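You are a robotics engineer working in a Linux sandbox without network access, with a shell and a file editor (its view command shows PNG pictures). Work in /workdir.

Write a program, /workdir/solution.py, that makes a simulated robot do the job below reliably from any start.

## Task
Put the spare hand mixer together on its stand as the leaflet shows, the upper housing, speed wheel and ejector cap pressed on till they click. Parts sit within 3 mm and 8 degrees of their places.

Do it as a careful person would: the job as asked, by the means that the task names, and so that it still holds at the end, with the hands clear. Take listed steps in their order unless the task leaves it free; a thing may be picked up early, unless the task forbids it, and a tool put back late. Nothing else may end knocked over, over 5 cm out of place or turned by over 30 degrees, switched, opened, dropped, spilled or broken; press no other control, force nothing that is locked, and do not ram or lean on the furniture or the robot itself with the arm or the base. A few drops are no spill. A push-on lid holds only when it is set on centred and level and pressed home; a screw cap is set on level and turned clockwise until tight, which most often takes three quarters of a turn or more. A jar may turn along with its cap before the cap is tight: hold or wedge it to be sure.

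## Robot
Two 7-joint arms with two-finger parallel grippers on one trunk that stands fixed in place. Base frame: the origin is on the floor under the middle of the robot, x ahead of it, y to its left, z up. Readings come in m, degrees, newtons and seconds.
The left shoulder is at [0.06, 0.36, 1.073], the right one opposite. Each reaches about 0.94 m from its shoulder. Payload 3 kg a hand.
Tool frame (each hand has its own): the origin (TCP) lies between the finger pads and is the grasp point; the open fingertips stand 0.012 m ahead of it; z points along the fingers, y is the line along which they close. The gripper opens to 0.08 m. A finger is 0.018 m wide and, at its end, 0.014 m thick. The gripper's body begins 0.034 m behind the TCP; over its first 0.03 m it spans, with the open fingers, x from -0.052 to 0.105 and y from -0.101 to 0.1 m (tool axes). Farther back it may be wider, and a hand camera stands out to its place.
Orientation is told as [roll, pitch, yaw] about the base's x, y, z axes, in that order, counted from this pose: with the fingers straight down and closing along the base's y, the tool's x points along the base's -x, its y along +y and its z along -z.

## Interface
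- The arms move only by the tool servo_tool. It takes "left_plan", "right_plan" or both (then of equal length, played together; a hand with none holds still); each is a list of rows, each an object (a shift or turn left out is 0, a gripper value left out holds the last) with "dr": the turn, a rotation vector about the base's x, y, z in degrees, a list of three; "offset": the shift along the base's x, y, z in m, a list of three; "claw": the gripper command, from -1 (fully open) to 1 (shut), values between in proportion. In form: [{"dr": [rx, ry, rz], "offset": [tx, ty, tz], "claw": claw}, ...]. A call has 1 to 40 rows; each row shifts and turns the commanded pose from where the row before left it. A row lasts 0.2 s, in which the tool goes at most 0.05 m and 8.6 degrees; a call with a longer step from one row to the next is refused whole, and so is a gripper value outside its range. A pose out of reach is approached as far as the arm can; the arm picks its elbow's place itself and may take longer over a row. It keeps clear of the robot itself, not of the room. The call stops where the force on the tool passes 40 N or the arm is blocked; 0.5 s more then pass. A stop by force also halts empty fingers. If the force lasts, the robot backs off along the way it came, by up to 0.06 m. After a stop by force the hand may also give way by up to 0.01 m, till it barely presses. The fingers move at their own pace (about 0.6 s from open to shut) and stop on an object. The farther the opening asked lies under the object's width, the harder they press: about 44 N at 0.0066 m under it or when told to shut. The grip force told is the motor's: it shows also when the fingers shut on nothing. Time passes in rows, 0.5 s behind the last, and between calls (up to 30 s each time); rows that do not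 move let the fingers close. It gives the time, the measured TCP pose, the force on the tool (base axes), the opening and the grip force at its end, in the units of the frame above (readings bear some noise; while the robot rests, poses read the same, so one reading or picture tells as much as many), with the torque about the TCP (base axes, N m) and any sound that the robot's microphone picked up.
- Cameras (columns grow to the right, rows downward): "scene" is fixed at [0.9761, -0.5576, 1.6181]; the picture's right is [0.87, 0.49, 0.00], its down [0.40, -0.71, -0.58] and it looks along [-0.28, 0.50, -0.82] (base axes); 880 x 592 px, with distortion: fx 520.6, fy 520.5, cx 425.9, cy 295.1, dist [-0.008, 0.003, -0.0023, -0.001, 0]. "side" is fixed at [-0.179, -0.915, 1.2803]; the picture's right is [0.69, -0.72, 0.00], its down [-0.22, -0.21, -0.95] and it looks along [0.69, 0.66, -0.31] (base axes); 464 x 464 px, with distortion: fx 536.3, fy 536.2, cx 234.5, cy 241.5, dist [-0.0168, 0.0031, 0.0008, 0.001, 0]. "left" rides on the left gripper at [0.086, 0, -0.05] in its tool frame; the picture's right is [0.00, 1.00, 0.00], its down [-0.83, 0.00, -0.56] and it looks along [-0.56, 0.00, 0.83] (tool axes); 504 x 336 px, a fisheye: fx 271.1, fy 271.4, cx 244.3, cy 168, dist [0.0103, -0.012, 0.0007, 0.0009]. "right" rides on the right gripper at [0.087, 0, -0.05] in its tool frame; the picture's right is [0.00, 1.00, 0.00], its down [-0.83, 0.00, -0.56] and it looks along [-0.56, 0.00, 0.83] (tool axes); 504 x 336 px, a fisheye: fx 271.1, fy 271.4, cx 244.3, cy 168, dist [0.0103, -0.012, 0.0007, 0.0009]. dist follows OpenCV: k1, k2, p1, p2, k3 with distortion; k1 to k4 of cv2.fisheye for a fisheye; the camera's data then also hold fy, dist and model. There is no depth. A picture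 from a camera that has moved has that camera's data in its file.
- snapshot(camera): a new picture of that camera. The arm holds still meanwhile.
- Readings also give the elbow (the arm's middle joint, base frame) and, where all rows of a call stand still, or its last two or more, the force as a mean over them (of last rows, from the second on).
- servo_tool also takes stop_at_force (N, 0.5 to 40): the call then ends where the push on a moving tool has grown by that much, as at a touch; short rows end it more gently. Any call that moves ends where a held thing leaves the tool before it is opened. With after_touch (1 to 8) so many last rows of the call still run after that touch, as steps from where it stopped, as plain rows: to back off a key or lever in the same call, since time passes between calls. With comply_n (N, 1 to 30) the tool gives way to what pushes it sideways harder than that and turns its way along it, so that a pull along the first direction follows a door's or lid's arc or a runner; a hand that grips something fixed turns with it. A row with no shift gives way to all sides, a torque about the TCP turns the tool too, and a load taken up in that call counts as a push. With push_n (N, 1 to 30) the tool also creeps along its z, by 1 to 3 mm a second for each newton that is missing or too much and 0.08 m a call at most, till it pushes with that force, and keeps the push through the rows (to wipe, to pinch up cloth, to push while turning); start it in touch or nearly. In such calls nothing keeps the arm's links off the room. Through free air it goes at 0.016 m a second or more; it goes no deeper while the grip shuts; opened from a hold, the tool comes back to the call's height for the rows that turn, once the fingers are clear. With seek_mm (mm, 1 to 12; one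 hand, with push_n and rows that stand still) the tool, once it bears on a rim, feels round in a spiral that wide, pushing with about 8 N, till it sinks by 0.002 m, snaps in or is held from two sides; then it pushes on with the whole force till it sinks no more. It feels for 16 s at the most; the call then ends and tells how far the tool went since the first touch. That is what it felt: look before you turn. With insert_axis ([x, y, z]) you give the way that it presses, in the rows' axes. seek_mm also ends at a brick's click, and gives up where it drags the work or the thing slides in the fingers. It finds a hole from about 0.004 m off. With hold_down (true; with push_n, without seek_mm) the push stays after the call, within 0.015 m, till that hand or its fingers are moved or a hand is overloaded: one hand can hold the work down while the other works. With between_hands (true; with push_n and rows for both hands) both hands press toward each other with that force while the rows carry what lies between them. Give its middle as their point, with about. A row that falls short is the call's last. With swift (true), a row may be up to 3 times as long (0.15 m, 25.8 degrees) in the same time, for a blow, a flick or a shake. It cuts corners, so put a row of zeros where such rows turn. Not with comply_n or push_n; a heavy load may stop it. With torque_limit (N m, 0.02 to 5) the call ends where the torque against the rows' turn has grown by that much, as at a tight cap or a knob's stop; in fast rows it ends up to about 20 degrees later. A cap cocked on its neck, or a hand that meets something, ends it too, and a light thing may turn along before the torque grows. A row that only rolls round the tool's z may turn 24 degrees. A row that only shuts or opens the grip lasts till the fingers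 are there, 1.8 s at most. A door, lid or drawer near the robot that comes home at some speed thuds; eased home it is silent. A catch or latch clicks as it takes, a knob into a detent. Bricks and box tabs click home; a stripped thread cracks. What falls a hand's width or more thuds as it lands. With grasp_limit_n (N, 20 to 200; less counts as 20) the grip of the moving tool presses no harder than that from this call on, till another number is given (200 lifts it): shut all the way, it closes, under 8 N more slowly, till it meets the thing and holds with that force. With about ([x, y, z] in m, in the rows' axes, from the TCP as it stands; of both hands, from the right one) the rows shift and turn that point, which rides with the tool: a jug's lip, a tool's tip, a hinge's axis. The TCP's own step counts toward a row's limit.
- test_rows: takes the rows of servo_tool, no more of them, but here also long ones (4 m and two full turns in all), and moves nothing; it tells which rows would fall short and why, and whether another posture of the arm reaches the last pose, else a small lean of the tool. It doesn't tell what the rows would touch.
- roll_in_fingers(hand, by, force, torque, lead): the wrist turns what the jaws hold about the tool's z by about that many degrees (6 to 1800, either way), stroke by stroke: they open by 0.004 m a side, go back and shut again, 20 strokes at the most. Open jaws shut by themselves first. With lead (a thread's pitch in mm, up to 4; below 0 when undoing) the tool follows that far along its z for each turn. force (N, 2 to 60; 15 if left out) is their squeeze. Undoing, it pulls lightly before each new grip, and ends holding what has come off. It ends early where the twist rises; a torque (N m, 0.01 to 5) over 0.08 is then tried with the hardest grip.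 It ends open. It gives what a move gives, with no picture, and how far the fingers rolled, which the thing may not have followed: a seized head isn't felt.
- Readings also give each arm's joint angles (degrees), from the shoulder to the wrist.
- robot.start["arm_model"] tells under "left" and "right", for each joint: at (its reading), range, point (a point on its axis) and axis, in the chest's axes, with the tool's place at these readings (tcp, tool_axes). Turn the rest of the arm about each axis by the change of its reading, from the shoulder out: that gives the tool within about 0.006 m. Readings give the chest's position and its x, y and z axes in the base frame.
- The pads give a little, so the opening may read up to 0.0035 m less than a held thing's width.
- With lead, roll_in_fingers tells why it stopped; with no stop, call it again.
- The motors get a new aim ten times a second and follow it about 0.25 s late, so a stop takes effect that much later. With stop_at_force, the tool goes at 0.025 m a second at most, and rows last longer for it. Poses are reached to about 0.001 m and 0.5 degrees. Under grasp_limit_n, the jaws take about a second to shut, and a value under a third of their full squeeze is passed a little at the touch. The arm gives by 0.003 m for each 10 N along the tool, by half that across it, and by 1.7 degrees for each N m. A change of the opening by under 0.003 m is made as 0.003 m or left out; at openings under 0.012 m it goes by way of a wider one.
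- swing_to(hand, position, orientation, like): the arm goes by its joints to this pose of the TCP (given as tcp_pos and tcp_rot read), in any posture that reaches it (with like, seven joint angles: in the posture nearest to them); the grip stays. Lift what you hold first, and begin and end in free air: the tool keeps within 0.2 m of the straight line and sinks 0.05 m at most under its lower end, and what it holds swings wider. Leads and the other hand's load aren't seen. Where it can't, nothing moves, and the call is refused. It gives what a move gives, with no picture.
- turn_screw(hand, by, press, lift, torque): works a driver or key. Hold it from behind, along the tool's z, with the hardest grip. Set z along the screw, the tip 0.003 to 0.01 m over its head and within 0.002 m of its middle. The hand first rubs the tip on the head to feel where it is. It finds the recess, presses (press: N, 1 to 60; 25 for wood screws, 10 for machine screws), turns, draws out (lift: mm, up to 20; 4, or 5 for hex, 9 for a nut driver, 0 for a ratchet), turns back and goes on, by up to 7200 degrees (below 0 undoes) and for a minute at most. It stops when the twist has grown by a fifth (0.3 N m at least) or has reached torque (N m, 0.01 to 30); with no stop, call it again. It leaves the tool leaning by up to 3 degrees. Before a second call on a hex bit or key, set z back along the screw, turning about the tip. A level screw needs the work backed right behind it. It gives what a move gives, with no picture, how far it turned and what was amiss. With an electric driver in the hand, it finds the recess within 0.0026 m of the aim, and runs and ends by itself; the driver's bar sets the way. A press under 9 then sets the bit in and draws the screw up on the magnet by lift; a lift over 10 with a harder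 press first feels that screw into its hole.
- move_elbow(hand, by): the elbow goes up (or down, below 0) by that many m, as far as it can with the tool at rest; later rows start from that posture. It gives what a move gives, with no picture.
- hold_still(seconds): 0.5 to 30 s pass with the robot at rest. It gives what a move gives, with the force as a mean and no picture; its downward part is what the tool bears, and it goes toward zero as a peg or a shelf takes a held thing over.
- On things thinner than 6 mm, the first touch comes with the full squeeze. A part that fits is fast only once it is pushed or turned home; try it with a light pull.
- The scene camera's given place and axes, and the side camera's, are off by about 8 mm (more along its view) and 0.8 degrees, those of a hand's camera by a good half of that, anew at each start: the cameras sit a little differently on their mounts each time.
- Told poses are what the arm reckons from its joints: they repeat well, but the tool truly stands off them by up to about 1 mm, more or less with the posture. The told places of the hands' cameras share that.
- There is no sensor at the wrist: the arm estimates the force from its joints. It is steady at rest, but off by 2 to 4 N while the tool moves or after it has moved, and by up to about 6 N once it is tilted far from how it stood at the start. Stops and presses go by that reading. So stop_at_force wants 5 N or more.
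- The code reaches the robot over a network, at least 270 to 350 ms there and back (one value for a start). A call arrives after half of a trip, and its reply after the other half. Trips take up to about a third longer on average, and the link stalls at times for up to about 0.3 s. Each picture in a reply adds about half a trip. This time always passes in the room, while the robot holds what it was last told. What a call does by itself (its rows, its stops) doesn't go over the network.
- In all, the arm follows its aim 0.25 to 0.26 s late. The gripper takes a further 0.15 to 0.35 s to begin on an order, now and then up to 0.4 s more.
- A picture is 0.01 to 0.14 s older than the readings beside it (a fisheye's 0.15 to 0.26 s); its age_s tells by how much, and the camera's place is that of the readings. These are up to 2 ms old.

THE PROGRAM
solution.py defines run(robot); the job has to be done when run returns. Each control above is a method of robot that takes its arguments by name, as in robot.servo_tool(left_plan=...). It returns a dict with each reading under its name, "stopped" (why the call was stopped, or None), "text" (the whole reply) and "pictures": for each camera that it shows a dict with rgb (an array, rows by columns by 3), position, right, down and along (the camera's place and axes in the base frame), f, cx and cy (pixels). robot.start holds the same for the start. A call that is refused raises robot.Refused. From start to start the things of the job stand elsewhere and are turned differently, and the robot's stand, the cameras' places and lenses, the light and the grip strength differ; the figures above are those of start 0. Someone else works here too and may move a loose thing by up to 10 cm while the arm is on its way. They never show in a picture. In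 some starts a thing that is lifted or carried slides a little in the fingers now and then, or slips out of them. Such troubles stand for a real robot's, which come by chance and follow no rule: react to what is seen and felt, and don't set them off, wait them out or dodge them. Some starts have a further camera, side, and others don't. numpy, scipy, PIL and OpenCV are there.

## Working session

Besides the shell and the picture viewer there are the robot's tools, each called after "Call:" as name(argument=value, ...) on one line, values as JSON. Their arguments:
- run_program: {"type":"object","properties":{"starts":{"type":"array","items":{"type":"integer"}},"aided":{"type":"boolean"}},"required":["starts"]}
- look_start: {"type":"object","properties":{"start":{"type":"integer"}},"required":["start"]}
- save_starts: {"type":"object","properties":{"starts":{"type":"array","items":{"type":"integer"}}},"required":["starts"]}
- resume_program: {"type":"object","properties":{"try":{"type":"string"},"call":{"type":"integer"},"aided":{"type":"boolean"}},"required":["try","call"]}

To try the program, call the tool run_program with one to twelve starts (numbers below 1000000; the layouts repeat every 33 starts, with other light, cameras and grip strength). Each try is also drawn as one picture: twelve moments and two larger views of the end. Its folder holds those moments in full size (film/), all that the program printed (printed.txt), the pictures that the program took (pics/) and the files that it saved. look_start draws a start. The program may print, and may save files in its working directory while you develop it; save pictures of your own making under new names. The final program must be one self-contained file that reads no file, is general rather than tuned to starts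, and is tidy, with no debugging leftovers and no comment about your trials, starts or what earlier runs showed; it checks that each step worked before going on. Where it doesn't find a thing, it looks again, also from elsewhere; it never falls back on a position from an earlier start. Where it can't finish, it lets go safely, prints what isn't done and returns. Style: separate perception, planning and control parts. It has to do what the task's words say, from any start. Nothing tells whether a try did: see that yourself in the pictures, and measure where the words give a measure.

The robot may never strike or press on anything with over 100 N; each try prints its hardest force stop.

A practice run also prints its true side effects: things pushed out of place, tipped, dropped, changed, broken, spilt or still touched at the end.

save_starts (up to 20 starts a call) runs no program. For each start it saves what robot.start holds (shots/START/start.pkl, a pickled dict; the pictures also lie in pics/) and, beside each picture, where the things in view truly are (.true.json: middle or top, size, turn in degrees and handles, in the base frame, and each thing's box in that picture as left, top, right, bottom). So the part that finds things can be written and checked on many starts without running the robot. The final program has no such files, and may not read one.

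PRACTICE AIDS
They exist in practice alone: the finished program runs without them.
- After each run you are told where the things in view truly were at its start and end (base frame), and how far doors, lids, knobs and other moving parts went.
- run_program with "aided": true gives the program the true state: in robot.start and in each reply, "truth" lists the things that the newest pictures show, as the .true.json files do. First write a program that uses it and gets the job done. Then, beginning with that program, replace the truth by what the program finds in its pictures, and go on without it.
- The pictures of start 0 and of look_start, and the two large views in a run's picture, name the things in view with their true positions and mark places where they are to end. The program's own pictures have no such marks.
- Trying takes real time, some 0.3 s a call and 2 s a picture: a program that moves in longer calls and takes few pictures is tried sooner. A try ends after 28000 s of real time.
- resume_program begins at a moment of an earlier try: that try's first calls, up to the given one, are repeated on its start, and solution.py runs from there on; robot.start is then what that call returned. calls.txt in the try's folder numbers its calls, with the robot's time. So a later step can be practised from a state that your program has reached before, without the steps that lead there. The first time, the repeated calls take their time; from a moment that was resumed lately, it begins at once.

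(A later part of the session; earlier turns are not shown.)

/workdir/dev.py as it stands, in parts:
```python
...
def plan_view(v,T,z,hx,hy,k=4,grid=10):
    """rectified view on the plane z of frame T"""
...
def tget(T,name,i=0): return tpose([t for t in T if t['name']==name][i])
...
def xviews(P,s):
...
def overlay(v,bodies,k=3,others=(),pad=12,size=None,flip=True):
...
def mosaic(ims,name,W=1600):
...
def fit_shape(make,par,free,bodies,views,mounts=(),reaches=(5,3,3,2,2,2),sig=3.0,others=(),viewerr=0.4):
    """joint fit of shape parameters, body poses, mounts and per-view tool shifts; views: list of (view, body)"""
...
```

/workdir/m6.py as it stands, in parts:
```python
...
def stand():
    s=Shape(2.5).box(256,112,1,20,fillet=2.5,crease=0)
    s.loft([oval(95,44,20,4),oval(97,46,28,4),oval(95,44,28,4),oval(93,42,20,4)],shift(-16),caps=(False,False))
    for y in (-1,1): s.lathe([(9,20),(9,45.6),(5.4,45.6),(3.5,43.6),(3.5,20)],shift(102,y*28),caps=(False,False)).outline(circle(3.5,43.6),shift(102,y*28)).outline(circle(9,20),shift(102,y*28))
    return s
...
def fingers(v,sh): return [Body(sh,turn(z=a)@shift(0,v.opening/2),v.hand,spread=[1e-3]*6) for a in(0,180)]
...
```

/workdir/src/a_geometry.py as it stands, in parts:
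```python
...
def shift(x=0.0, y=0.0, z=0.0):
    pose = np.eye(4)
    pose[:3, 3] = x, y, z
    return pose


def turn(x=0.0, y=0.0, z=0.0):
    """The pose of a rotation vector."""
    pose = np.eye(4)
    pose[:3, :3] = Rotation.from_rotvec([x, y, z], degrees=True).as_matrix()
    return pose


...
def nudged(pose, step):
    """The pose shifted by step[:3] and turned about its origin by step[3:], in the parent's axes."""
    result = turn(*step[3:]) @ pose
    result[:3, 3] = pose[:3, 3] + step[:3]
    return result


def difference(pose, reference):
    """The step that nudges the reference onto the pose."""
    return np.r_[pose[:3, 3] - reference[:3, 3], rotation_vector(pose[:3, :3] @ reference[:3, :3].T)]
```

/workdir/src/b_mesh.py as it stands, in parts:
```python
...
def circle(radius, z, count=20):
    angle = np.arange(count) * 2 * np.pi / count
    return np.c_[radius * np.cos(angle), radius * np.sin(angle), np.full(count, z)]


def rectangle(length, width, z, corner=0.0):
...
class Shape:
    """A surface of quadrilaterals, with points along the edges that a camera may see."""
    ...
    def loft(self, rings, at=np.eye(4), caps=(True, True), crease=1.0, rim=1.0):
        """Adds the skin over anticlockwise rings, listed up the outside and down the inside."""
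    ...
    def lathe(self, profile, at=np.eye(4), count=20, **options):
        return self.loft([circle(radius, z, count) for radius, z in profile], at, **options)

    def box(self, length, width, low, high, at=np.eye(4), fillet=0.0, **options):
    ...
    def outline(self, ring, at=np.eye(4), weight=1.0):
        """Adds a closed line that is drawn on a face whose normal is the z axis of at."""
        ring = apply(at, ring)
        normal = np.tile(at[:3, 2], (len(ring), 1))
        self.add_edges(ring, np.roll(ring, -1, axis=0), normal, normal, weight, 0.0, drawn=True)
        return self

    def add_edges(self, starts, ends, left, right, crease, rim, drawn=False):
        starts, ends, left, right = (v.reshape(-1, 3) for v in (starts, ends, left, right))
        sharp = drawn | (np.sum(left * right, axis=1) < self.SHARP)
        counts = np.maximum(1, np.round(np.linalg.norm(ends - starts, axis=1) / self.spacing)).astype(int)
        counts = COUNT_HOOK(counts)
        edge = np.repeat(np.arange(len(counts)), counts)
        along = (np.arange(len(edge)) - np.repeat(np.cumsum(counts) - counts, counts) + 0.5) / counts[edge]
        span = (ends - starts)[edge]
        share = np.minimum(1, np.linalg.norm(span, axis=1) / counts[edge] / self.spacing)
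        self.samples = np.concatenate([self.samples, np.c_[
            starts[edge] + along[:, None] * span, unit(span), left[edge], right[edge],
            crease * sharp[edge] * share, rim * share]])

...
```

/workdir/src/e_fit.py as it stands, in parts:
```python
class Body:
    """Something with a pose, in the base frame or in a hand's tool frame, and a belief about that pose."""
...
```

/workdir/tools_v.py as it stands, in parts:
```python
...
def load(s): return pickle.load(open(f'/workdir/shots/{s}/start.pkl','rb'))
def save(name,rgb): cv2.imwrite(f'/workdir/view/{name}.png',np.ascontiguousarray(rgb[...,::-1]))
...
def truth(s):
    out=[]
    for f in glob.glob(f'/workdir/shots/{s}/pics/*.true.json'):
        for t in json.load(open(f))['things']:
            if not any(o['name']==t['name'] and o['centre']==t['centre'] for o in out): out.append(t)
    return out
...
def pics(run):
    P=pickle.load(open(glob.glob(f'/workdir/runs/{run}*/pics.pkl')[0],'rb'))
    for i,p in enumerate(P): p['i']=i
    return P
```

View /workdir/view/a.png

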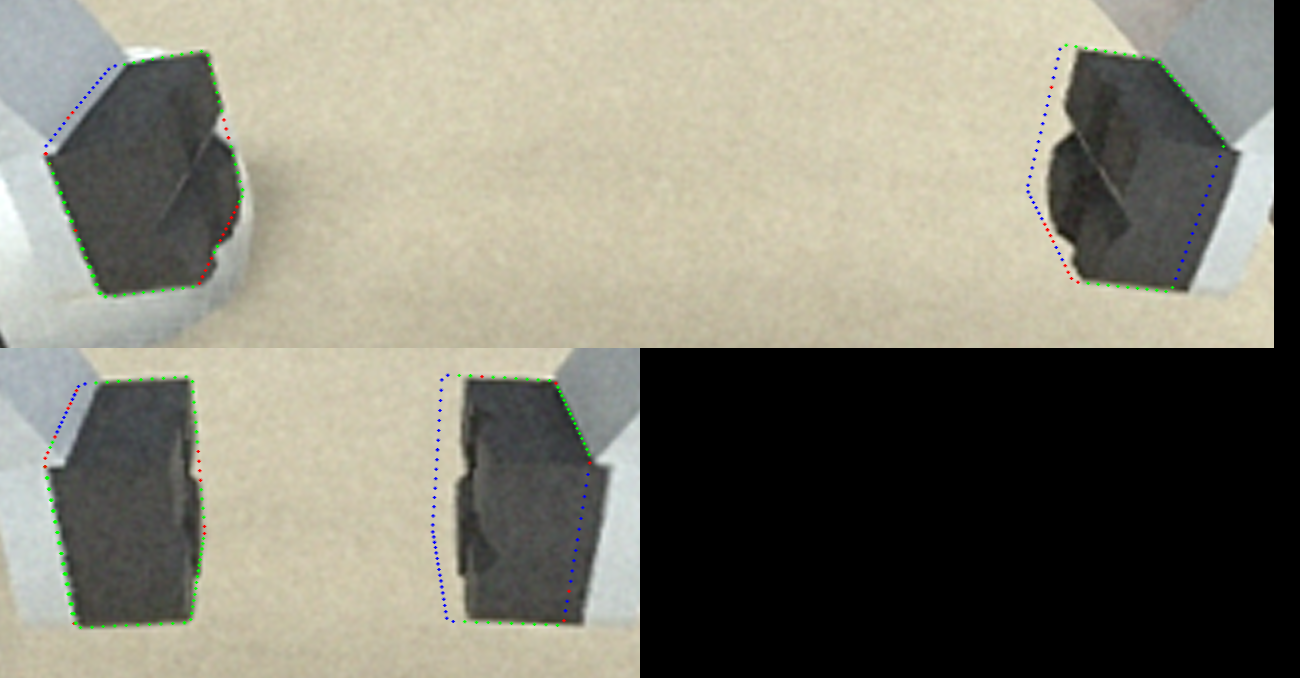

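```bash
cd /workdir; python3 - <<'E'
s=open('src/b_mesh.py').read()
s=s.replace('''    def add_edges(''','''    def line(self, start, end, normal, weight=1.0):
        """Adds a straight line that is drawn on a face with this normal."""
        start, end, normal = (np.array(v, float) for v in (start, end, normal))
        self.add_edges(start, end, normal, normal, weight, 0.0, drawn=True)
        return self

    def add_edges(''')
open('src/b_mesh.py','w').write(s)
E
cat > m7.py <<'E'
from m6 import *
def finger(p):
    p=NS(**p);s=Shape(0.7)
    s.loft([rectangle(16,14,z) for z in(p.z0+.3,p.z1-.3)],shift(0,7),crease=0,rim=0)
    for sg in(1,-1):
        a=sg*p.a;n=[sg,0,0]
        s.line([a,1.2,p.z1],[a,p.y1b-.8,p.z1],n).line([a,p.y1,p.z0+1],[a,p.y1b,p.z1-1],n).line([-a,1,p.z0],[-a,p.y2b-1,p.z0],n)
        s.line([a*.85,p.y2,p.z0],[-a*.85,p.y2b,p.z0],n)
    return s
pf=dict(a=8.3,y1=9,y1b=9,y2=7.6,y2b=7.3,z0=-6,z1=10.5)
def board():
    s=Shape(2.5).box(220,130,0,7.5,fillet=1,crease=0)
    for x in(-70,10): s.lathe([(7,7.5),(7,33.3)],shift(x,35.5)).outline(circle(7,7.5),shift(x,35.5))
    return s
def yoke():
    s=Shape(1.0).box(18,56,0,8.3).lathe([(3.45,8),(3.45,22.2),(1.7,24)])
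    for y in(-1,1): s.outline(circle(4.8,8.3),shift(0,y*17.5))
    return s
hand=Shape().box(60,210,-80,-32)
for y in(-1,1): hand.box(24,20,-45,14,shift(0,y*48))
P6=pics('006');V6,M6=xviews(P6,15);T6=truth(15);M6['right'].pose=pickle.load(open('mount15r.pkl','rb'));M6['left'].pose=pickle.load(open('mount15l.pkl','rb'))
M['right'].pose=nudged(M['right'].pose,np.array([-1.07,0,6.75,-0.7,-0.23,-0.31]))
sh=finger(pf)
S=[(V[i],f) for i in range(1,12,2) for f in fingers(V[i],sh)]
fit(S,[M['left']],reaches=(20,14,10,6,4,2,2));print(difference(M['left'].pose,M['left'].prior))
sp=(.5,.5,.3,.05,.05,.4)
for VV,m,fi,sc in((V,M['right'],range(0,12,2),[(Body(stand(),tget(T,'mixer stand'),spread=sp),range(12,16))]),
    (V,M['left'],range(1,12,2),[(Body(board(),tget(T,'drying board'),spread=sp),(17,21,22,24,25,26,27))]),
    (V6,M6['right'],(31,36,42,48,50,57),[(Body(stand(),tget(T6,'mixer stand'),spread=sp),range(50,57)),(Body(yoke(),tget(T6,'ejector yoke'),spread=sp),range(31,36))]),
    (V6,M6['left'],(0,3,8,9,10,6),[(Body(board(),tget(T6,'drying board'),spread=sp),range(0,13))])):
    S=[(VV[i],f) for i in fi for f in fingers(VV[i],sh)];S2=[(VV[i],b) for b,ii in sc for i in ii]
    fit(S2,[m]+[b for b,_ in sc],reaches=(4,3,2));print('scene only',difference(m.pose,m.prior))
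    fit(S,[m],reaches=(4,3,2));print('fingers only',difference(m.pose,m.prior))
    fit_shape(finger,pf,list(pf),[f for _,f in S],S+S2,[m]+[b for b,_ in sc],reaches=(4,3,2,2,2),viewerr=.3,sig=1.5);print('both',difference(m.pose,m.prior),[difference(b.pose,b.prior)[:3] for b,_ in sc])
    if m is M['left']: mosaic([overlay(VV[i],[f for v,f in S if v is VV[i]],k=4) for i in (1,7)],'a',1300)
pickle.dump({'22':{h:M[h].pose for h in M},'15':{h:M6[h].pose for h in M}},open('mounts.pkl','wb'))
E
python3 m7.py
```

```text
[ 1.46  0.26 -2.32 -0.04 -0.12 -0.32]
scene only [-1.08  0.57  6.73 -0.7  -0.22 -0.3 ]
fingers only [-0.36  2.22  6.82 -0.34 -0.49  0.52]
a=8.46(±0.2) y1=9.09 y1b=8.99 y2=7.69(±0.2) y2b=7.61(±0.2) z0=-5.86(±0.3) z1=9.97(±0.3) | rms 0.26 terr [0.11 0.06 0.05]
both [-1.07  1.17  6.55 -0.6  -0.23 -0.16] [array([ 0.13, -1.07, -0.06])]
scene only [ 3.19  1.15 -4.02  0.29 -0.03 -0.01]
fingers only [ 1.58  0.05 -2.33 -0.09 -0.16 -0.4 ]
a=8.85(±0.3) y1=9.61 y1b=9.53 y2=8.43 y2b=8.39(±0.2) z0=-5.53(±0.3) z1=9.74(±0.3) | rms 0.23 terr [0.08 0.1  0.09]
both [ 3.04  1.14 -4.07  0.29 -0.   -0.01] [array([-0.61,  0.25,  0.2 ])]
scene only [-4.   -2.36  2.64 -0.23 -0.32 -0.15]
fingers only [-5.41 -2.44  2.16  0.18  0.18 -0.24]
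a=9.19(±0.8) y1=9.46(±0.6) y1b=9.08(±0.5) y2=8.54(±0.4) y2b=8.53(±0.4) z0=-5.16(±0.4) z1=9.64(±0.6) | rms 0.28 terr [0.21 0.15 0.18]
both [-4.03 -2.89  2.56 -0.34 -0.33 -0.16] [array([-0.21,  0.5 , -0.59]), array([-0.33,  0.83, -0.34])]
scene only [ 3.97 -1.76 -7.46 -0.21 -0.59  0.07]
fingers only [ 2.85 -1.2  -7.43 -0.3  -0.16  0.17]
a=8.16(±0.8) y1=9.52(±0.5) y1b=9.48(±0.5) y2=7.89(±0.4) y2b=7.87(±0.4) z0=-6.35(±0.5) z1=9.43(±0.7) | rms 0.25 terr [0.16 0.07 0.12]
both [ 3.99 -1.21 -7.51 -0.16 -0.6   0.1 ] [array([ 0.6 ,  0.01, -0.19])]
```

View /workdir/view/a.png

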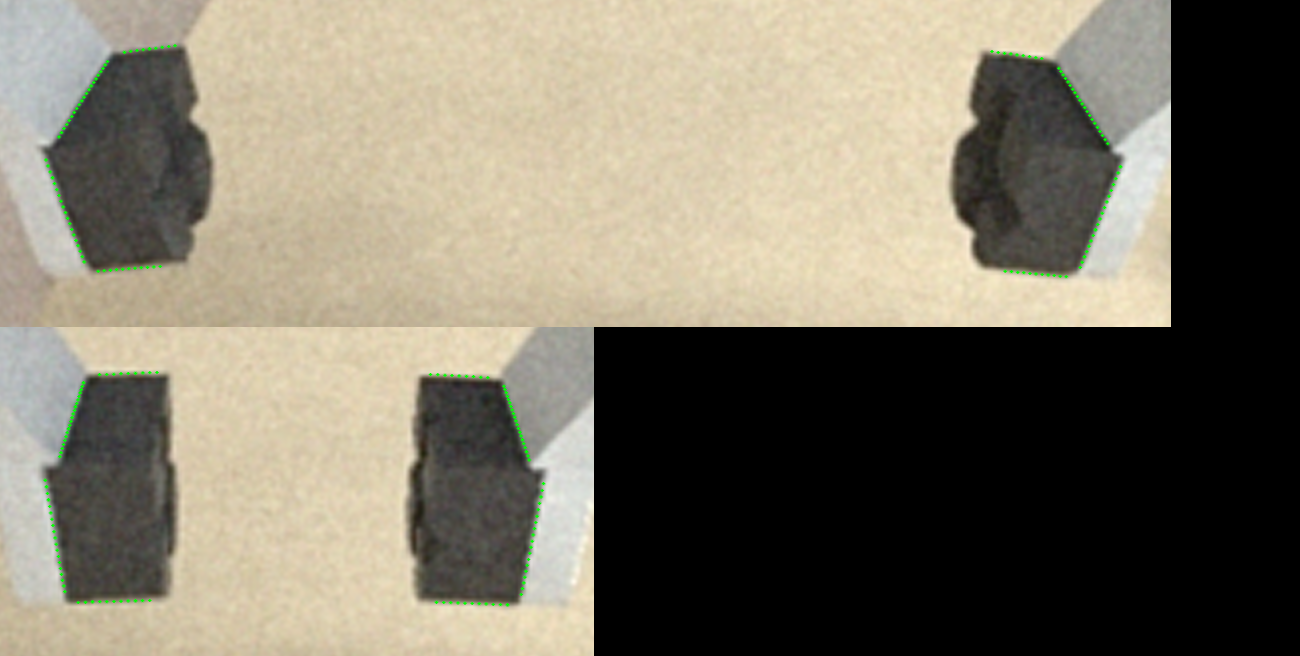

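```bash
cd /workdir; cat > m8.py <<'E'
from dev import *
P=pics('007');T=truth(22);V,M=xviews(P,22);MM=pickle.load(open('mounts.pkl','rb'))
for h in M: M[h].pose=MM['22'][h]
L=tget(T,'lower mixer housing')
def enh(v):
    v.rgb=255*(v.rgb/255)**0.7;return v
ims=[plan_view(V[16],L,34,100,46,k=7),plan_view(V[22],L,16,100,40,k=7)]
# side view on the near wall
ims.append(plan_view(V[18],L@shift(0,-41,20)@turn(x=90),0,100,22,k=7))
save('a',np.vstack(ims))
E
python3 m8.py
```

```text
(no output)
```

View /workdir/view/a.png

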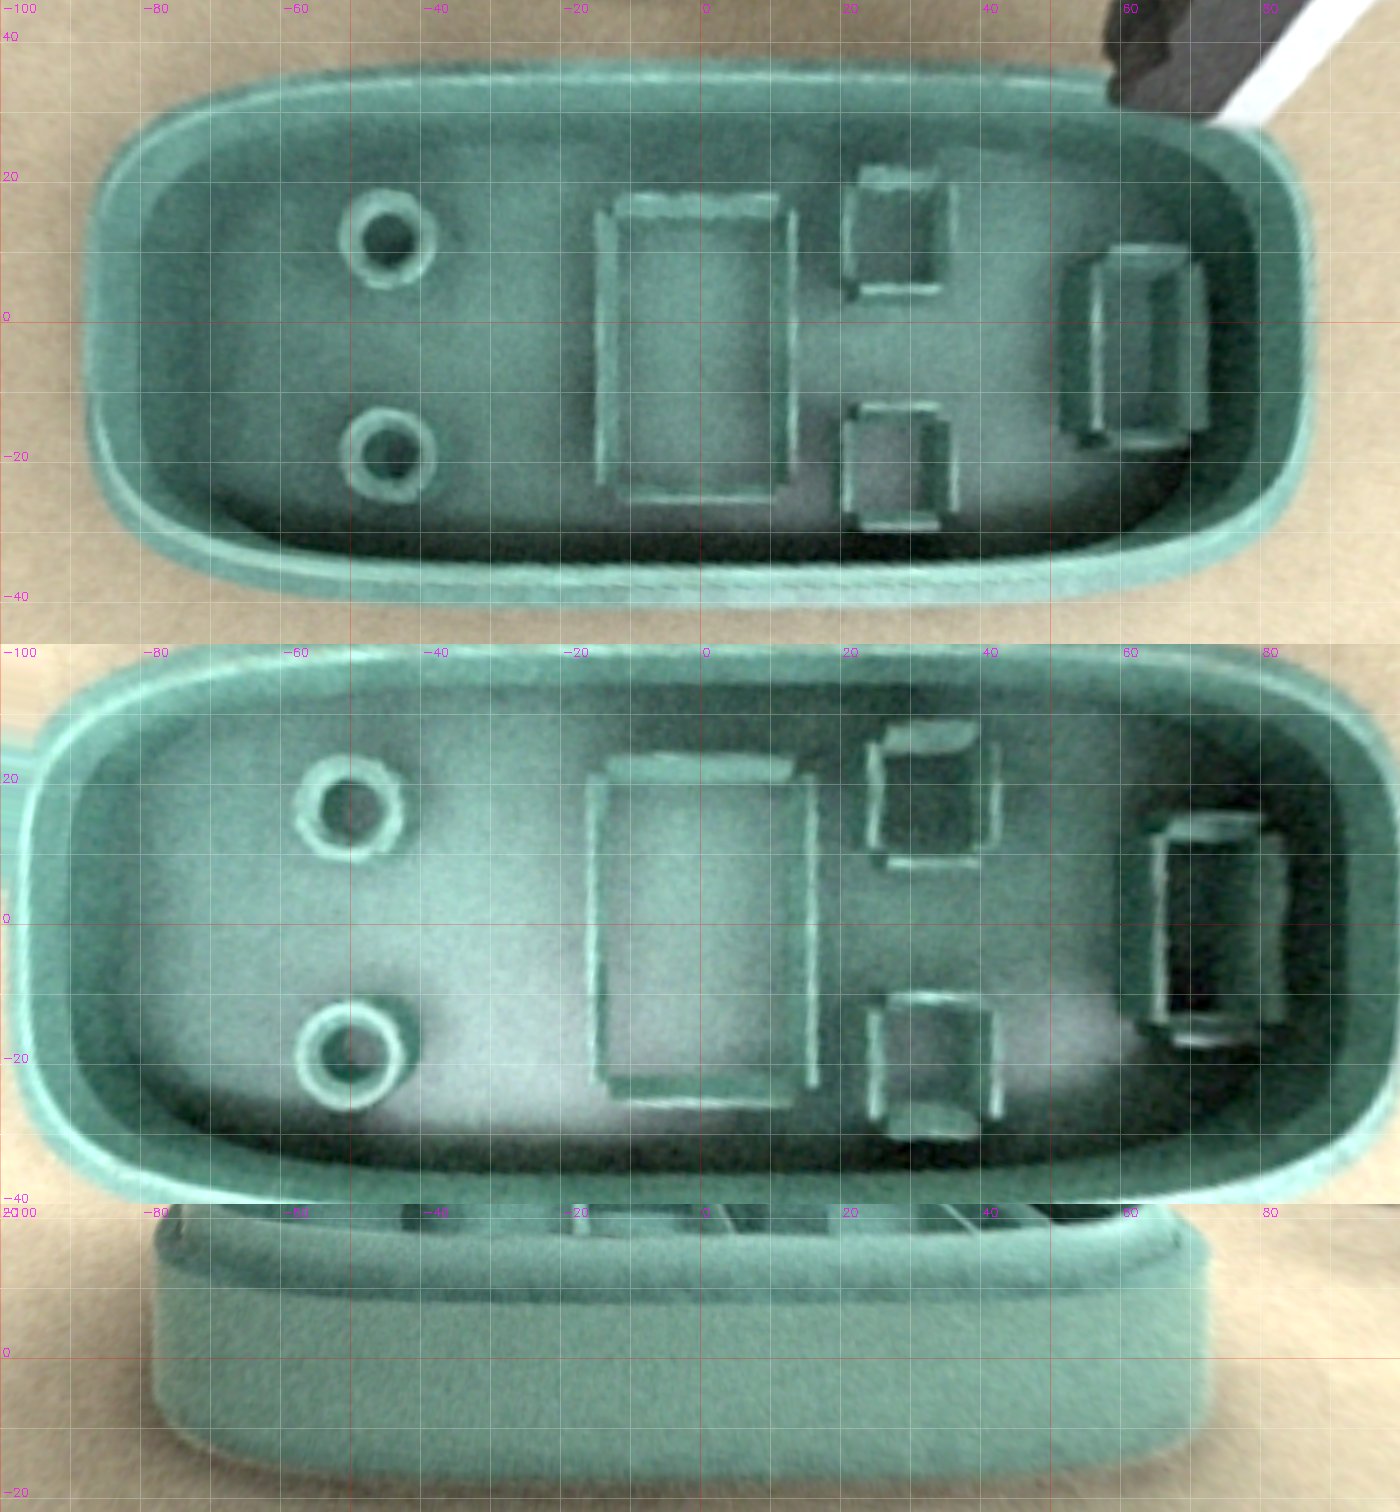

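```bash
cd /workdir; ls; ls runs; cat src/a_geometry.py src/b_mesh.py
```

```text
body.py
dev.py
kin.py
m1.py
m2.py
m3.py
m4.py
m5.py
m6.py
m7.py
m8.py
mount15l.pkl
mount15r.pkl
mounts.pkl
pics
runs
shots
solution.py
src
start0
tools_v.py
view
xlib.py
003_start4
004_start0
005_start4
006_start15
007_start22
"""Assembles the spare hand mixer on its stand, in the order of the leaflet.

Lengths are in mm and angles in degrees; poses are 4 x 4 matrices in the robot's base frame.
The file has five parts: geometry, part models, perception, planning and control.
"""
import cv2
import numpy as np
from scipy import ndimage
from scipy.spatial.transform import Rotation

# ======================================================================================
# Geometry
# ======================================================================================

UP = np.array([0.0, 0.0, 1.0])


def shift(x=0.0, y=0.0, z=0.0):
    pose = np.eye(4)
    pose[:3, 3] = x, y, z
    return pose


def turn(x=0.0, y=0.0, z=0.0):
    """The pose of a rotation vector."""
    pose = np.eye(4)
    pose[:3, :3] = Rotation.from_rotvec([x, y, z], degrees=True).as_matrix()
    return pose


def inverse(pose):
    result = np.eye(4)
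    result[:3, :3] = pose[:3, :3].T
    result[:3, 3] = -pose[:3, :3].T @ pose[:3, 3]
    return result


def apply(pose, points):
    return np.asarray(points, float) @ pose[:3, :3].T + pose[:3, 3]


def unit(vectors):
    vectors = np.asarray(vectors, float)
    return vectors / np.maximum(np.linalg.norm(vectors, axis=-1, keepdims=True), 1e-12)


def wrap(angle, period=360.0):
    return (angle + period / 2) % period - period / 2


def rotation_vector(matrix):
    return Rotation.from_matrix(matrix[:3, :3]).as_rotvec(degrees=True)


def heading(pose):
    return np.degrees(np.arctan2(pose[1, 0], pose[0, 0]))


def angle_between(a, b):
    return np.degrees(np.arccos(np.clip(unit(a) @ unit(b), -1, 1)))


def lean(pose):
    return angle_between(pose[:3, 2], UP)


def distance(a, b):
    return np.linalg.norm(a[:3, 3] - b[:3, 3])


def nudged(pose, step):
    """The pose shifted by step[:3] and turned about its origin by step[3:], in the parent's axes."""
    result = turn(*step[3:]) @ pose
    result[:3, 3] = pose[:3, 3] + step[:3]
    return result


def difference(pose, reference):
    """The step that nudges the reference onto the pose."""
    return np.r_[pose[:3, 3] - reference[:3, 3], rotation_vector(pose[:3, :3] @ reference[:3, :3].T)]


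# ======================================================================================
# Part models
# ======================================================================================


def circle(radius, z, count=20):
    angle = np.arange(count) * 2 * np.pi / count
    return np.c_[radius * np.cos(angle), radius * np.sin(angle), np.full(count, z)]


def rectangle(length, width, z, corner=0.0):
    a, b = length / 2, width / 2
    if corner == 0:
        return np.array([[a, b, z], [-a, b, z], [-a, -b, z], [a, -b, z]], float)
    points = []
    for quarter, (sx, sy) in enumerate([(1, 1), (-1, 1), (-1, -1), (1, -1)]):
        for angle in np.radians(90 * quarter + np.array([0, 45, 90])):
            points.append([sx * (a - corner) + corner * np.cos(angle),
                           sy * (b - corner) + corner * np.sin(angle), z])
    return np.array(points)


def oval(a, b, z, power, count=48):
    """A superellipse with half axes a and b."""
    angle = np.arange(count) * 2 * np.pi / count
    c, s = np.cos(angle), np.sin(angle)
    radius = (np.abs(c) ** power + np.abs(s) ** power) ** (-1 / power)
    return np.c_[a * radius * c, b * radius * s, np.full(count, z)]


class Shape:
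    """A surface of quadrilaterals, with points along the edges that a camera may see."""

    SHARP = np.cos(np.radians(50))

    def __init__(self, spacing=1.5):
        self.spacing = spacing
        self.quads = np.zeros((0, 4, 3))
        self.samples = np.zeros((0, 14))    # point, tangent, both faces' normals, crease and rim weight
        self.solids = []                    # the corners of each piece
        self.counts = None

    def loft(self, rings, at=np.eye(4), caps=(True, True), crease=1.0, rim=1.0):
        """Adds the skin over anticlockwise rings, listed up the outside and down the inside."""
        rings = apply(at, np.array(rings))
        after = np.roll(rings, -1, axis=1)
        quads = np.stack([rings[:-1], after[:-1], after[1:], rings[1:]], axis=2)
        normals = unit(np.cross(quads[:, :, 2] - quads[:, :, 0], quads[:, :, 3] - quads[:, :, 1]))
        axis = np.tile(at[:3, 2], (1, rings.shape[1], 1))
        below = np.concatenate([-axis if caps[0] else normals[:1], normals])
        above = np.concatenate([normals, axis if caps[1] else normals[-1:]])
        self.add_edges(rings, after, below, above, crease, rim)
        self.add_edges(rings[:-1], rings[1:], np.roll(normals, 1, axis=1), normals, crease, rim)
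        faces = [self.quads, quads.reshape(-1, 4, 3)]
        for ring, capped in zip((rings[0][::-1], rings[-1]), caps):
            if capped:
                faces.append(np.array([ring[[i, i + 1, -i - 2, -i - 1]] for i in range(len(ring) // 2 - 1)]))
        self.quads = np.concatenate(faces)
        self.solids.append(rings.reshape(-1, 3))
        return self

    def lathe(self, profile, at=np.eye(4), count=20, **options):
        return self.loft([circle(radius, z, count) for radius, z in profile], at, **options)

    def box(self, length, width, low, high, at=np.eye(4), fillet=0.0, **options):
        if fillet == 0:
            return self.loft([rectangle(length, width, z) for z in (low, high)], at, **options)
        steps = [(1.0, 0.0), (0.293, 0.293), (0.0, 1.0)]
        levels = [(inset, low + rise * fillet) for inset, rise in steps]
        levels += [(inset, high - rise * fillet) for inset, rise in steps[::-1]]
        return self.loft([rectangle(length - 2 * fillet * inset, width - 2 * fillet * inset, z,
                                    fillet * (1.01 - inset)) for inset, z in levels], at, **options)

    def outline(self, ring, at=np.eye(4), weight=1.0):
        """Adds a closed line that is drawn on a face whose normal is the z axis of at."""
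        ring = apply(at, ring)
        normal = np.tile(at[:3, 2], (len(ring), 1))
        self.add_edges(ring, np.roll(ring, -1, axis=0), normal, normal, weight, 0.0, drawn=True)
        return self

    def line(self, start, end, normal, weight=1.0):
        """Adds a straight line that is drawn on a face with this normal."""
        start, end, normal = (np.array(v, float) for v in (start, end, normal))
        self.add_edges(start, end, normal, normal, weight, 0.0, drawn=True)
        return self

    def add_edges(self, starts, ends, left, right, crease, rim, drawn=False):
        starts, ends, left, right = (v.reshape(-1, 3) for v in (starts, ends, left, right))
        sharp = drawn | (np.sum(left * right, axis=1) < self.SHARP)
        counts = np.maximum(1, np.round(np.linalg.norm(ends - starts, axis=1) / self.spacing)).astype(int)
        counts = COUNT_HOOK(counts)
        edge = np.repeat(np.arange(len(counts)), counts)
        along = (np.arange(len(edge)) - np.repeat(np.cumsum(counts) - counts, counts) + 0.5) / counts[edge]
        span = (ends - starts)[edge]
        share = np.minimum(1, np.linalg.norm(span, axis=1) / counts[edge] / self.spacing)
        self.samples = np.concatenate([self.samples, np.c_[
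            starts[edge] + along[:, None] * span, unit(span), left[edge], right[edge],
            crease * sharp[edge] * share, rim * share]])

    def edges_seen_from(self, eye):
        """Points, tangents, weights and outward directions (zero at creases) of edges that face the eye."""
        point, tangent, left, right = (self.samples[:, i:i + 3] for i in (0, 3, 6, 9))
        a, b = (np.sum(normal * (eye - point), axis=1) > 0 for normal in (left, right))
        weight = np.where(a != b, self.samples[:, 13], self.samples[:, 12] * a)
        keep = weight > 0
        return point[keep], tangent[keep], weight[keep], ((left + right) * (a != b)[:, None])[keep]

    def hides(self, eye, points, slack=0.6):
        """Tells for each point whether this shape lies between it and the eye."""
        quads = self.quads - eye
        normal = np.cross(quads[:, 2] - quads[:, 0], quads[:, 3] - quads[:, 1])
        height = np.sum(normal * quads.mean(axis=1), axis=1)
        quads, normal, height = quads[height < 0], normal[height < 0], height[height < 0]
        reach = np.linalg.norm(points - eye, axis=1)
        rays = ((points - eye) / reach[:, None]).astype(np.float32)
        sides = np.cross(quads, np.roll(quads, -1, axis=1)).astype(np.float32)
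        inside = rays @ sides[:, 0].T <= 0
        for side in (1, 2, 3):
            inside &= rays @ sides[:, side].T <= 0
        ray, face = np.nonzero(inside)
        slope = np.sum(rays[ray] * normal[face], axis=1)
        hit = (slope < 0) & (height[face] > slope * (reach[ray] - slack))
        return np.bincount(ray[hit], minlength=len(points)) > 0


def COUNT_HOOK(counts):
    return counts
```

```bash
cd /workdir; cat src/d_view.py src/e_fit.py
```

```text
# ======================================================================================
# Perception
# ======================================================================================


GAMMA = 1.6


def camera_pose(picture):
    pose = shift(*1000 * np.array(picture["position"]))
    pose[:3, :3] = Rotation.from_matrix(np.array([picture[k] for k in ("right", "down", "along")]).T).as_matrix()
    return pose


class View:
    """One picture with its camera; a hand camera's pose is its tool's pose times its mount."""

    def __init__(self, picture, hand=None, tools=None, mount=None):
        self.rgb = picture["rgb"].astype(np.float32)
        self.size = np.array(self.rgb.shape[1::-1])
        self.focal = np.array([picture["f"], picture.get("fy", picture["f"])])
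        self.centre = np.array([picture["cx"], picture["cy"]])
        self.fisheye = picture.get("model") == "fisheye"
        self.dist = np.array(picture.get("dist", [0.0] * 5), float)
        self.told = camera_pose(picture)
        self.hand, self.tools, self.mount = hand, tools, mount
        self.fixtures = []      # the parts of the hand that are in the picture
        self.smooth = cv2.GaussianBlur(self.rgb, (0, 0), 0.7)
        self.light = cv2.GaussianBlur((self.rgb / 255) ** GAMMA, (0, 0), 0.7)
        slope = np.linalg.norm(np.diff(self.smooth, axis=1), axis=2)
        self.grain = max(0.8, float(np.percentile(slope, 35)))

    @property
    def pose(self):
        return self.told if self.mount is None else self.tools[self.hand] @ self.mount.pose

    @property
    def eye(self):
        return self.pose[:3, 3]

    def project(self, points):
        local = apply(inverse(self.pose), points)
        flat, depth, k = local[..., :2], local[..., 2:], self.dist
        if self.fisheye:
            radius = np.maximum(np.linalg.norm(flat, axis=-1, keepdims=True), 1e-9)
            angle = np.minimum(np.arctan2(radius, depth), 1.5)
            flat = flat / radius * angle * np.polyval([k[3], k[2], k[1], k[0], 1], angle ** 2)
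        else:
            flat = np.clip(flat / np.maximum(depth, 1.0), -2, 2)
            square = np.sum(flat ** 2, axis=-1, keepdims=True)
            cross = 2 * flat[..., :1] * flat[..., 1:]
            flat = (flat * np.polyval([k[4], k[1], k[0], 1], square)
                    + cross * k[[2, 3]] + (square + 2 * flat ** 2) * k[[3, 2]])
        return flat * self.focal + self.centre

    def rays(self, pixels):
        flat, k = (np.asarray(pixels, float) - self.centre) / self.focal, self.dist
        if self.fisheye:
            bent = np.maximum(np.linalg.norm(flat, axis=-1, keepdims=True), 1e-9)
            angle = bent
            for _ in range(3):
                angle = bent / np.polyval([k[3], k[2], k[1], k[0], 1], angle ** 2)
            local = np.concatenate([flat / bent * np.sin(angle), np.cos(angle)], axis=-1)
        else:
            flat = flat / np.polyval([k[4], k[1], k[0], 1], np.sum(flat ** 2, axis=-1, keepdims=True))
            local = unit(np.concatenate([flat, np.ones_like(flat[..., :1])], axis=-1))
        return local @ self.pose[:3, :3].T

    def on_level(self, pixels, z):
        """Where the rays through these pixels meet the height z."""
        rays = self.rays(pixels)
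        return self.eye + rays * (z - self.eye[2]) / np.minimum(rays[..., 2:], -1e-3)

    def shows(self, pixels, border=3):
        inside = np.all((pixels >= border) & (pixels <= self.size - 1 - border), axis=-1)
        return inside & (np.linalg.norm((pixels - self.centre) / self.focal, axis=-1) < 1.0)


def sample(image, pixels):
    """The image's values at a two-dimensional array of pixels."""
    pixels = pixels.astype(np.float32)
    return cv2.remap(image, pixels[..., 0], pixels[..., 1], cv2.INTER_LINEAR, borderMode=cv2.BORDER_REPLICATE)


class Body:
    """Something with a pose, in the base frame or in a hand's tool frame, and a belief about that pose."""

    def __init__(self, shape, pose, hand=None, spread=(20, 20, 0.3, 0.2, 0.2, 20)):
        self.shape, self.pose, self.hand = shape, pose, hand
        self.believe(spread)

    def believe(self, spread):
        self.prior, self.spread = self.pose, np.array(spread, float)
        return self

    def parent(self, view):
        return np.eye(4) if self.hand is None else view.tools[self.hand]

    def placed(self, view):
        return self.parent(view) @ self.pose


class Edges:
    """The edges of a body that a view shows, and where the picture has them."""

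    def __init__(self, view, body, others=()):
        self.view, self.body = view, body
        pose = body.placed(view)
        points, tangents, weights, outward = body.shape.edges_seen_from(apply(inverse(pose), view.eye))
        keep = view.shows(view.project(apply(pose, points)))
        for blocker in {id(b): b for b in [body, *others, *view.fixtures]}.values():
            back = inverse(blocker.placed(view))
            keep[keep] = ~blocker.shape.hides(apply(back, view.eye), apply(back @ pose, points[keep]))
        self.points, self.weights = points[keep], weights[keep]
        self.index = np.flatnonzero(keep)
        world = apply(pose, self.points)
        self.pixels = view.project(world)
        run = view.project(world + 0.5 * tangents[keep] @ pose[:3, :3].T) - self.pixels
        self.weights = self.weights * np.minimum(1, np.linalg.norm(run, axis=1) * body.shape.spacing / 1.5)
        self.along = unit(run)
        self.across = self.along[:, ::-1] * [1, -1]
        out = view.project(world + 0.5 * outward[keep] @ pose[:3, :3].T) - self.pixels
        self.side = np.sign(np.sum(out * self.across, axis=1))

    def strengths(self, offsets):
        """How sharply the colour changes across each edge point, at these offsets in pixels."""
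        ends = np.r_[offsets - 0.25, offsets[-1] + 0.25]
        line = self.pixels[:, None] + ends[None, :, None] * self.across[:, None]
        profile = sum(sample(self.view.light, line + k * self.along[:, None]) for k in (-1.2, 0, 1.2)) / 3
        gain = 255 / GAMMA * (profile.mean(axis=1, keepdims=True) + 0.005) ** (1 / GAMMA - 1)
        change = np.linalg.norm(np.diff(profile, axis=1) * gain, axis=2) * 2
        return change / self.view.grain

    def match(self, reach):
        """Picks the likeliest picture edge within reach pixels of each point."""
        self.found, self.trust = np.zeros(len(self.points)), np.zeros(len(self.points))
        if len(self.points):
            offsets = np.arange(-np.ceil(reach) - 0.5, np.ceil(reach) + 0.75, 0.5)
            strength = self.strengths(offsets)
            before, middle, after = strength[:, :-2], strength[:, 1:-1], strength[:, 2:]
            peak = (middle >= before) & (middle > after)
            value = peak * middle ** 2 / (middle ** 2 + 25) * middle ** 0.25
            best = np.argmax(value * np.exp(-(offsets[1:-1] / reach) ** 2), axis=1)
            rows = np.arange(len(best))
            a, b, c = before[rows, best], middle[rows, best], after[rows, best]
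            self.found = offsets[1:-1][best] + 0.25 * (a - c) / np.minimum(a - 2 * b + c, -1e-6) * peak[rows, best]
            self.trust = peak[rows, best] * b ** 2 / (b ** 2 + 25)
        return self

    def misses(self):
        """The distances in pixels to the matched edges, the points, and the distances' slopes by them."""
        world = apply(self.body.placed(self.view), self.points)
        moved = self.view.project(world + np.r_[np.zeros((1, 3)), 0.1 * np.eye(3)][:, None])
        offset = np.sum((moved - self.pixels) * self.across, axis=2)
        return offset[0] - self.found, world, (offset[1:] - offset[0]).T / 0.1

    def support(self):
        """The share of the edges that the picture confirms."""
        self.match(2)
        return np.sum(self.weights * self.trust * np.exp(-(self.found / 1.2) ** 2)) / (np.sum(self.weights) + 1e-9)


def pose_slopes(slopes, points, origin, axes):
    return np.c_[slopes @ axes, np.radians(np.cross(points - origin, slopes)) @ axes]


def fit(sightings, unknowns, others=(), reaches=(8, 5, 3, 2, 2)):
    """Moves the unknown bodies and camera mounts until the (view, body) sightings match the pictures."""
    slot = {id(unknown): slice(6 * i, 6 * i + 6) for i, unknown in enumerate(unknowns)}
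    firmness = np.concatenate([unknown.spread ** -2 for unknown in unknowns])
    for reach in reaches:
        matched = [Edges(view, body, others).match(reach) for view, body in sightings]
        for _ in range(3):
            normal = np.diag(firmness)
            pull = firmness * np.concatenate([difference(u.prior, u.pose) for u in unknowns])
            for edges in matched:
                view, body = edges.view, edges.body
                miss, world, slopes = edges.misses()
                jacobian = np.zeros((len(miss), len(pull)))
                if id(body) in slot:
                    jacobian[:, slot[id(body)]] = pose_slopes(
                        slopes, world, body.placed(view)[:3, 3], body.parent(view)[:3, :3])
                if id(view.mount) in slot:
                    jacobian[:, slot[id(view.mount)]] = -pose_slopes(
                        slopes, world, view.eye, view.tools[view.hand][:3, :3])
                weight = edges.weights * edges.trust / (1 + (miss / (0.35 * reach)) ** 2) ** 2
                normal += jacobian.T @ (jacobian * weight[:, None])
                pull -= jacobian.T @ (weight * miss)
            step = np.linalg.solve(normal, pull)
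            for unknown in unknowns:
                unknown.pose = nudged(unknown.pose, step[slot[id(unknown)]])
    return np.linalg.inv(normal)
```

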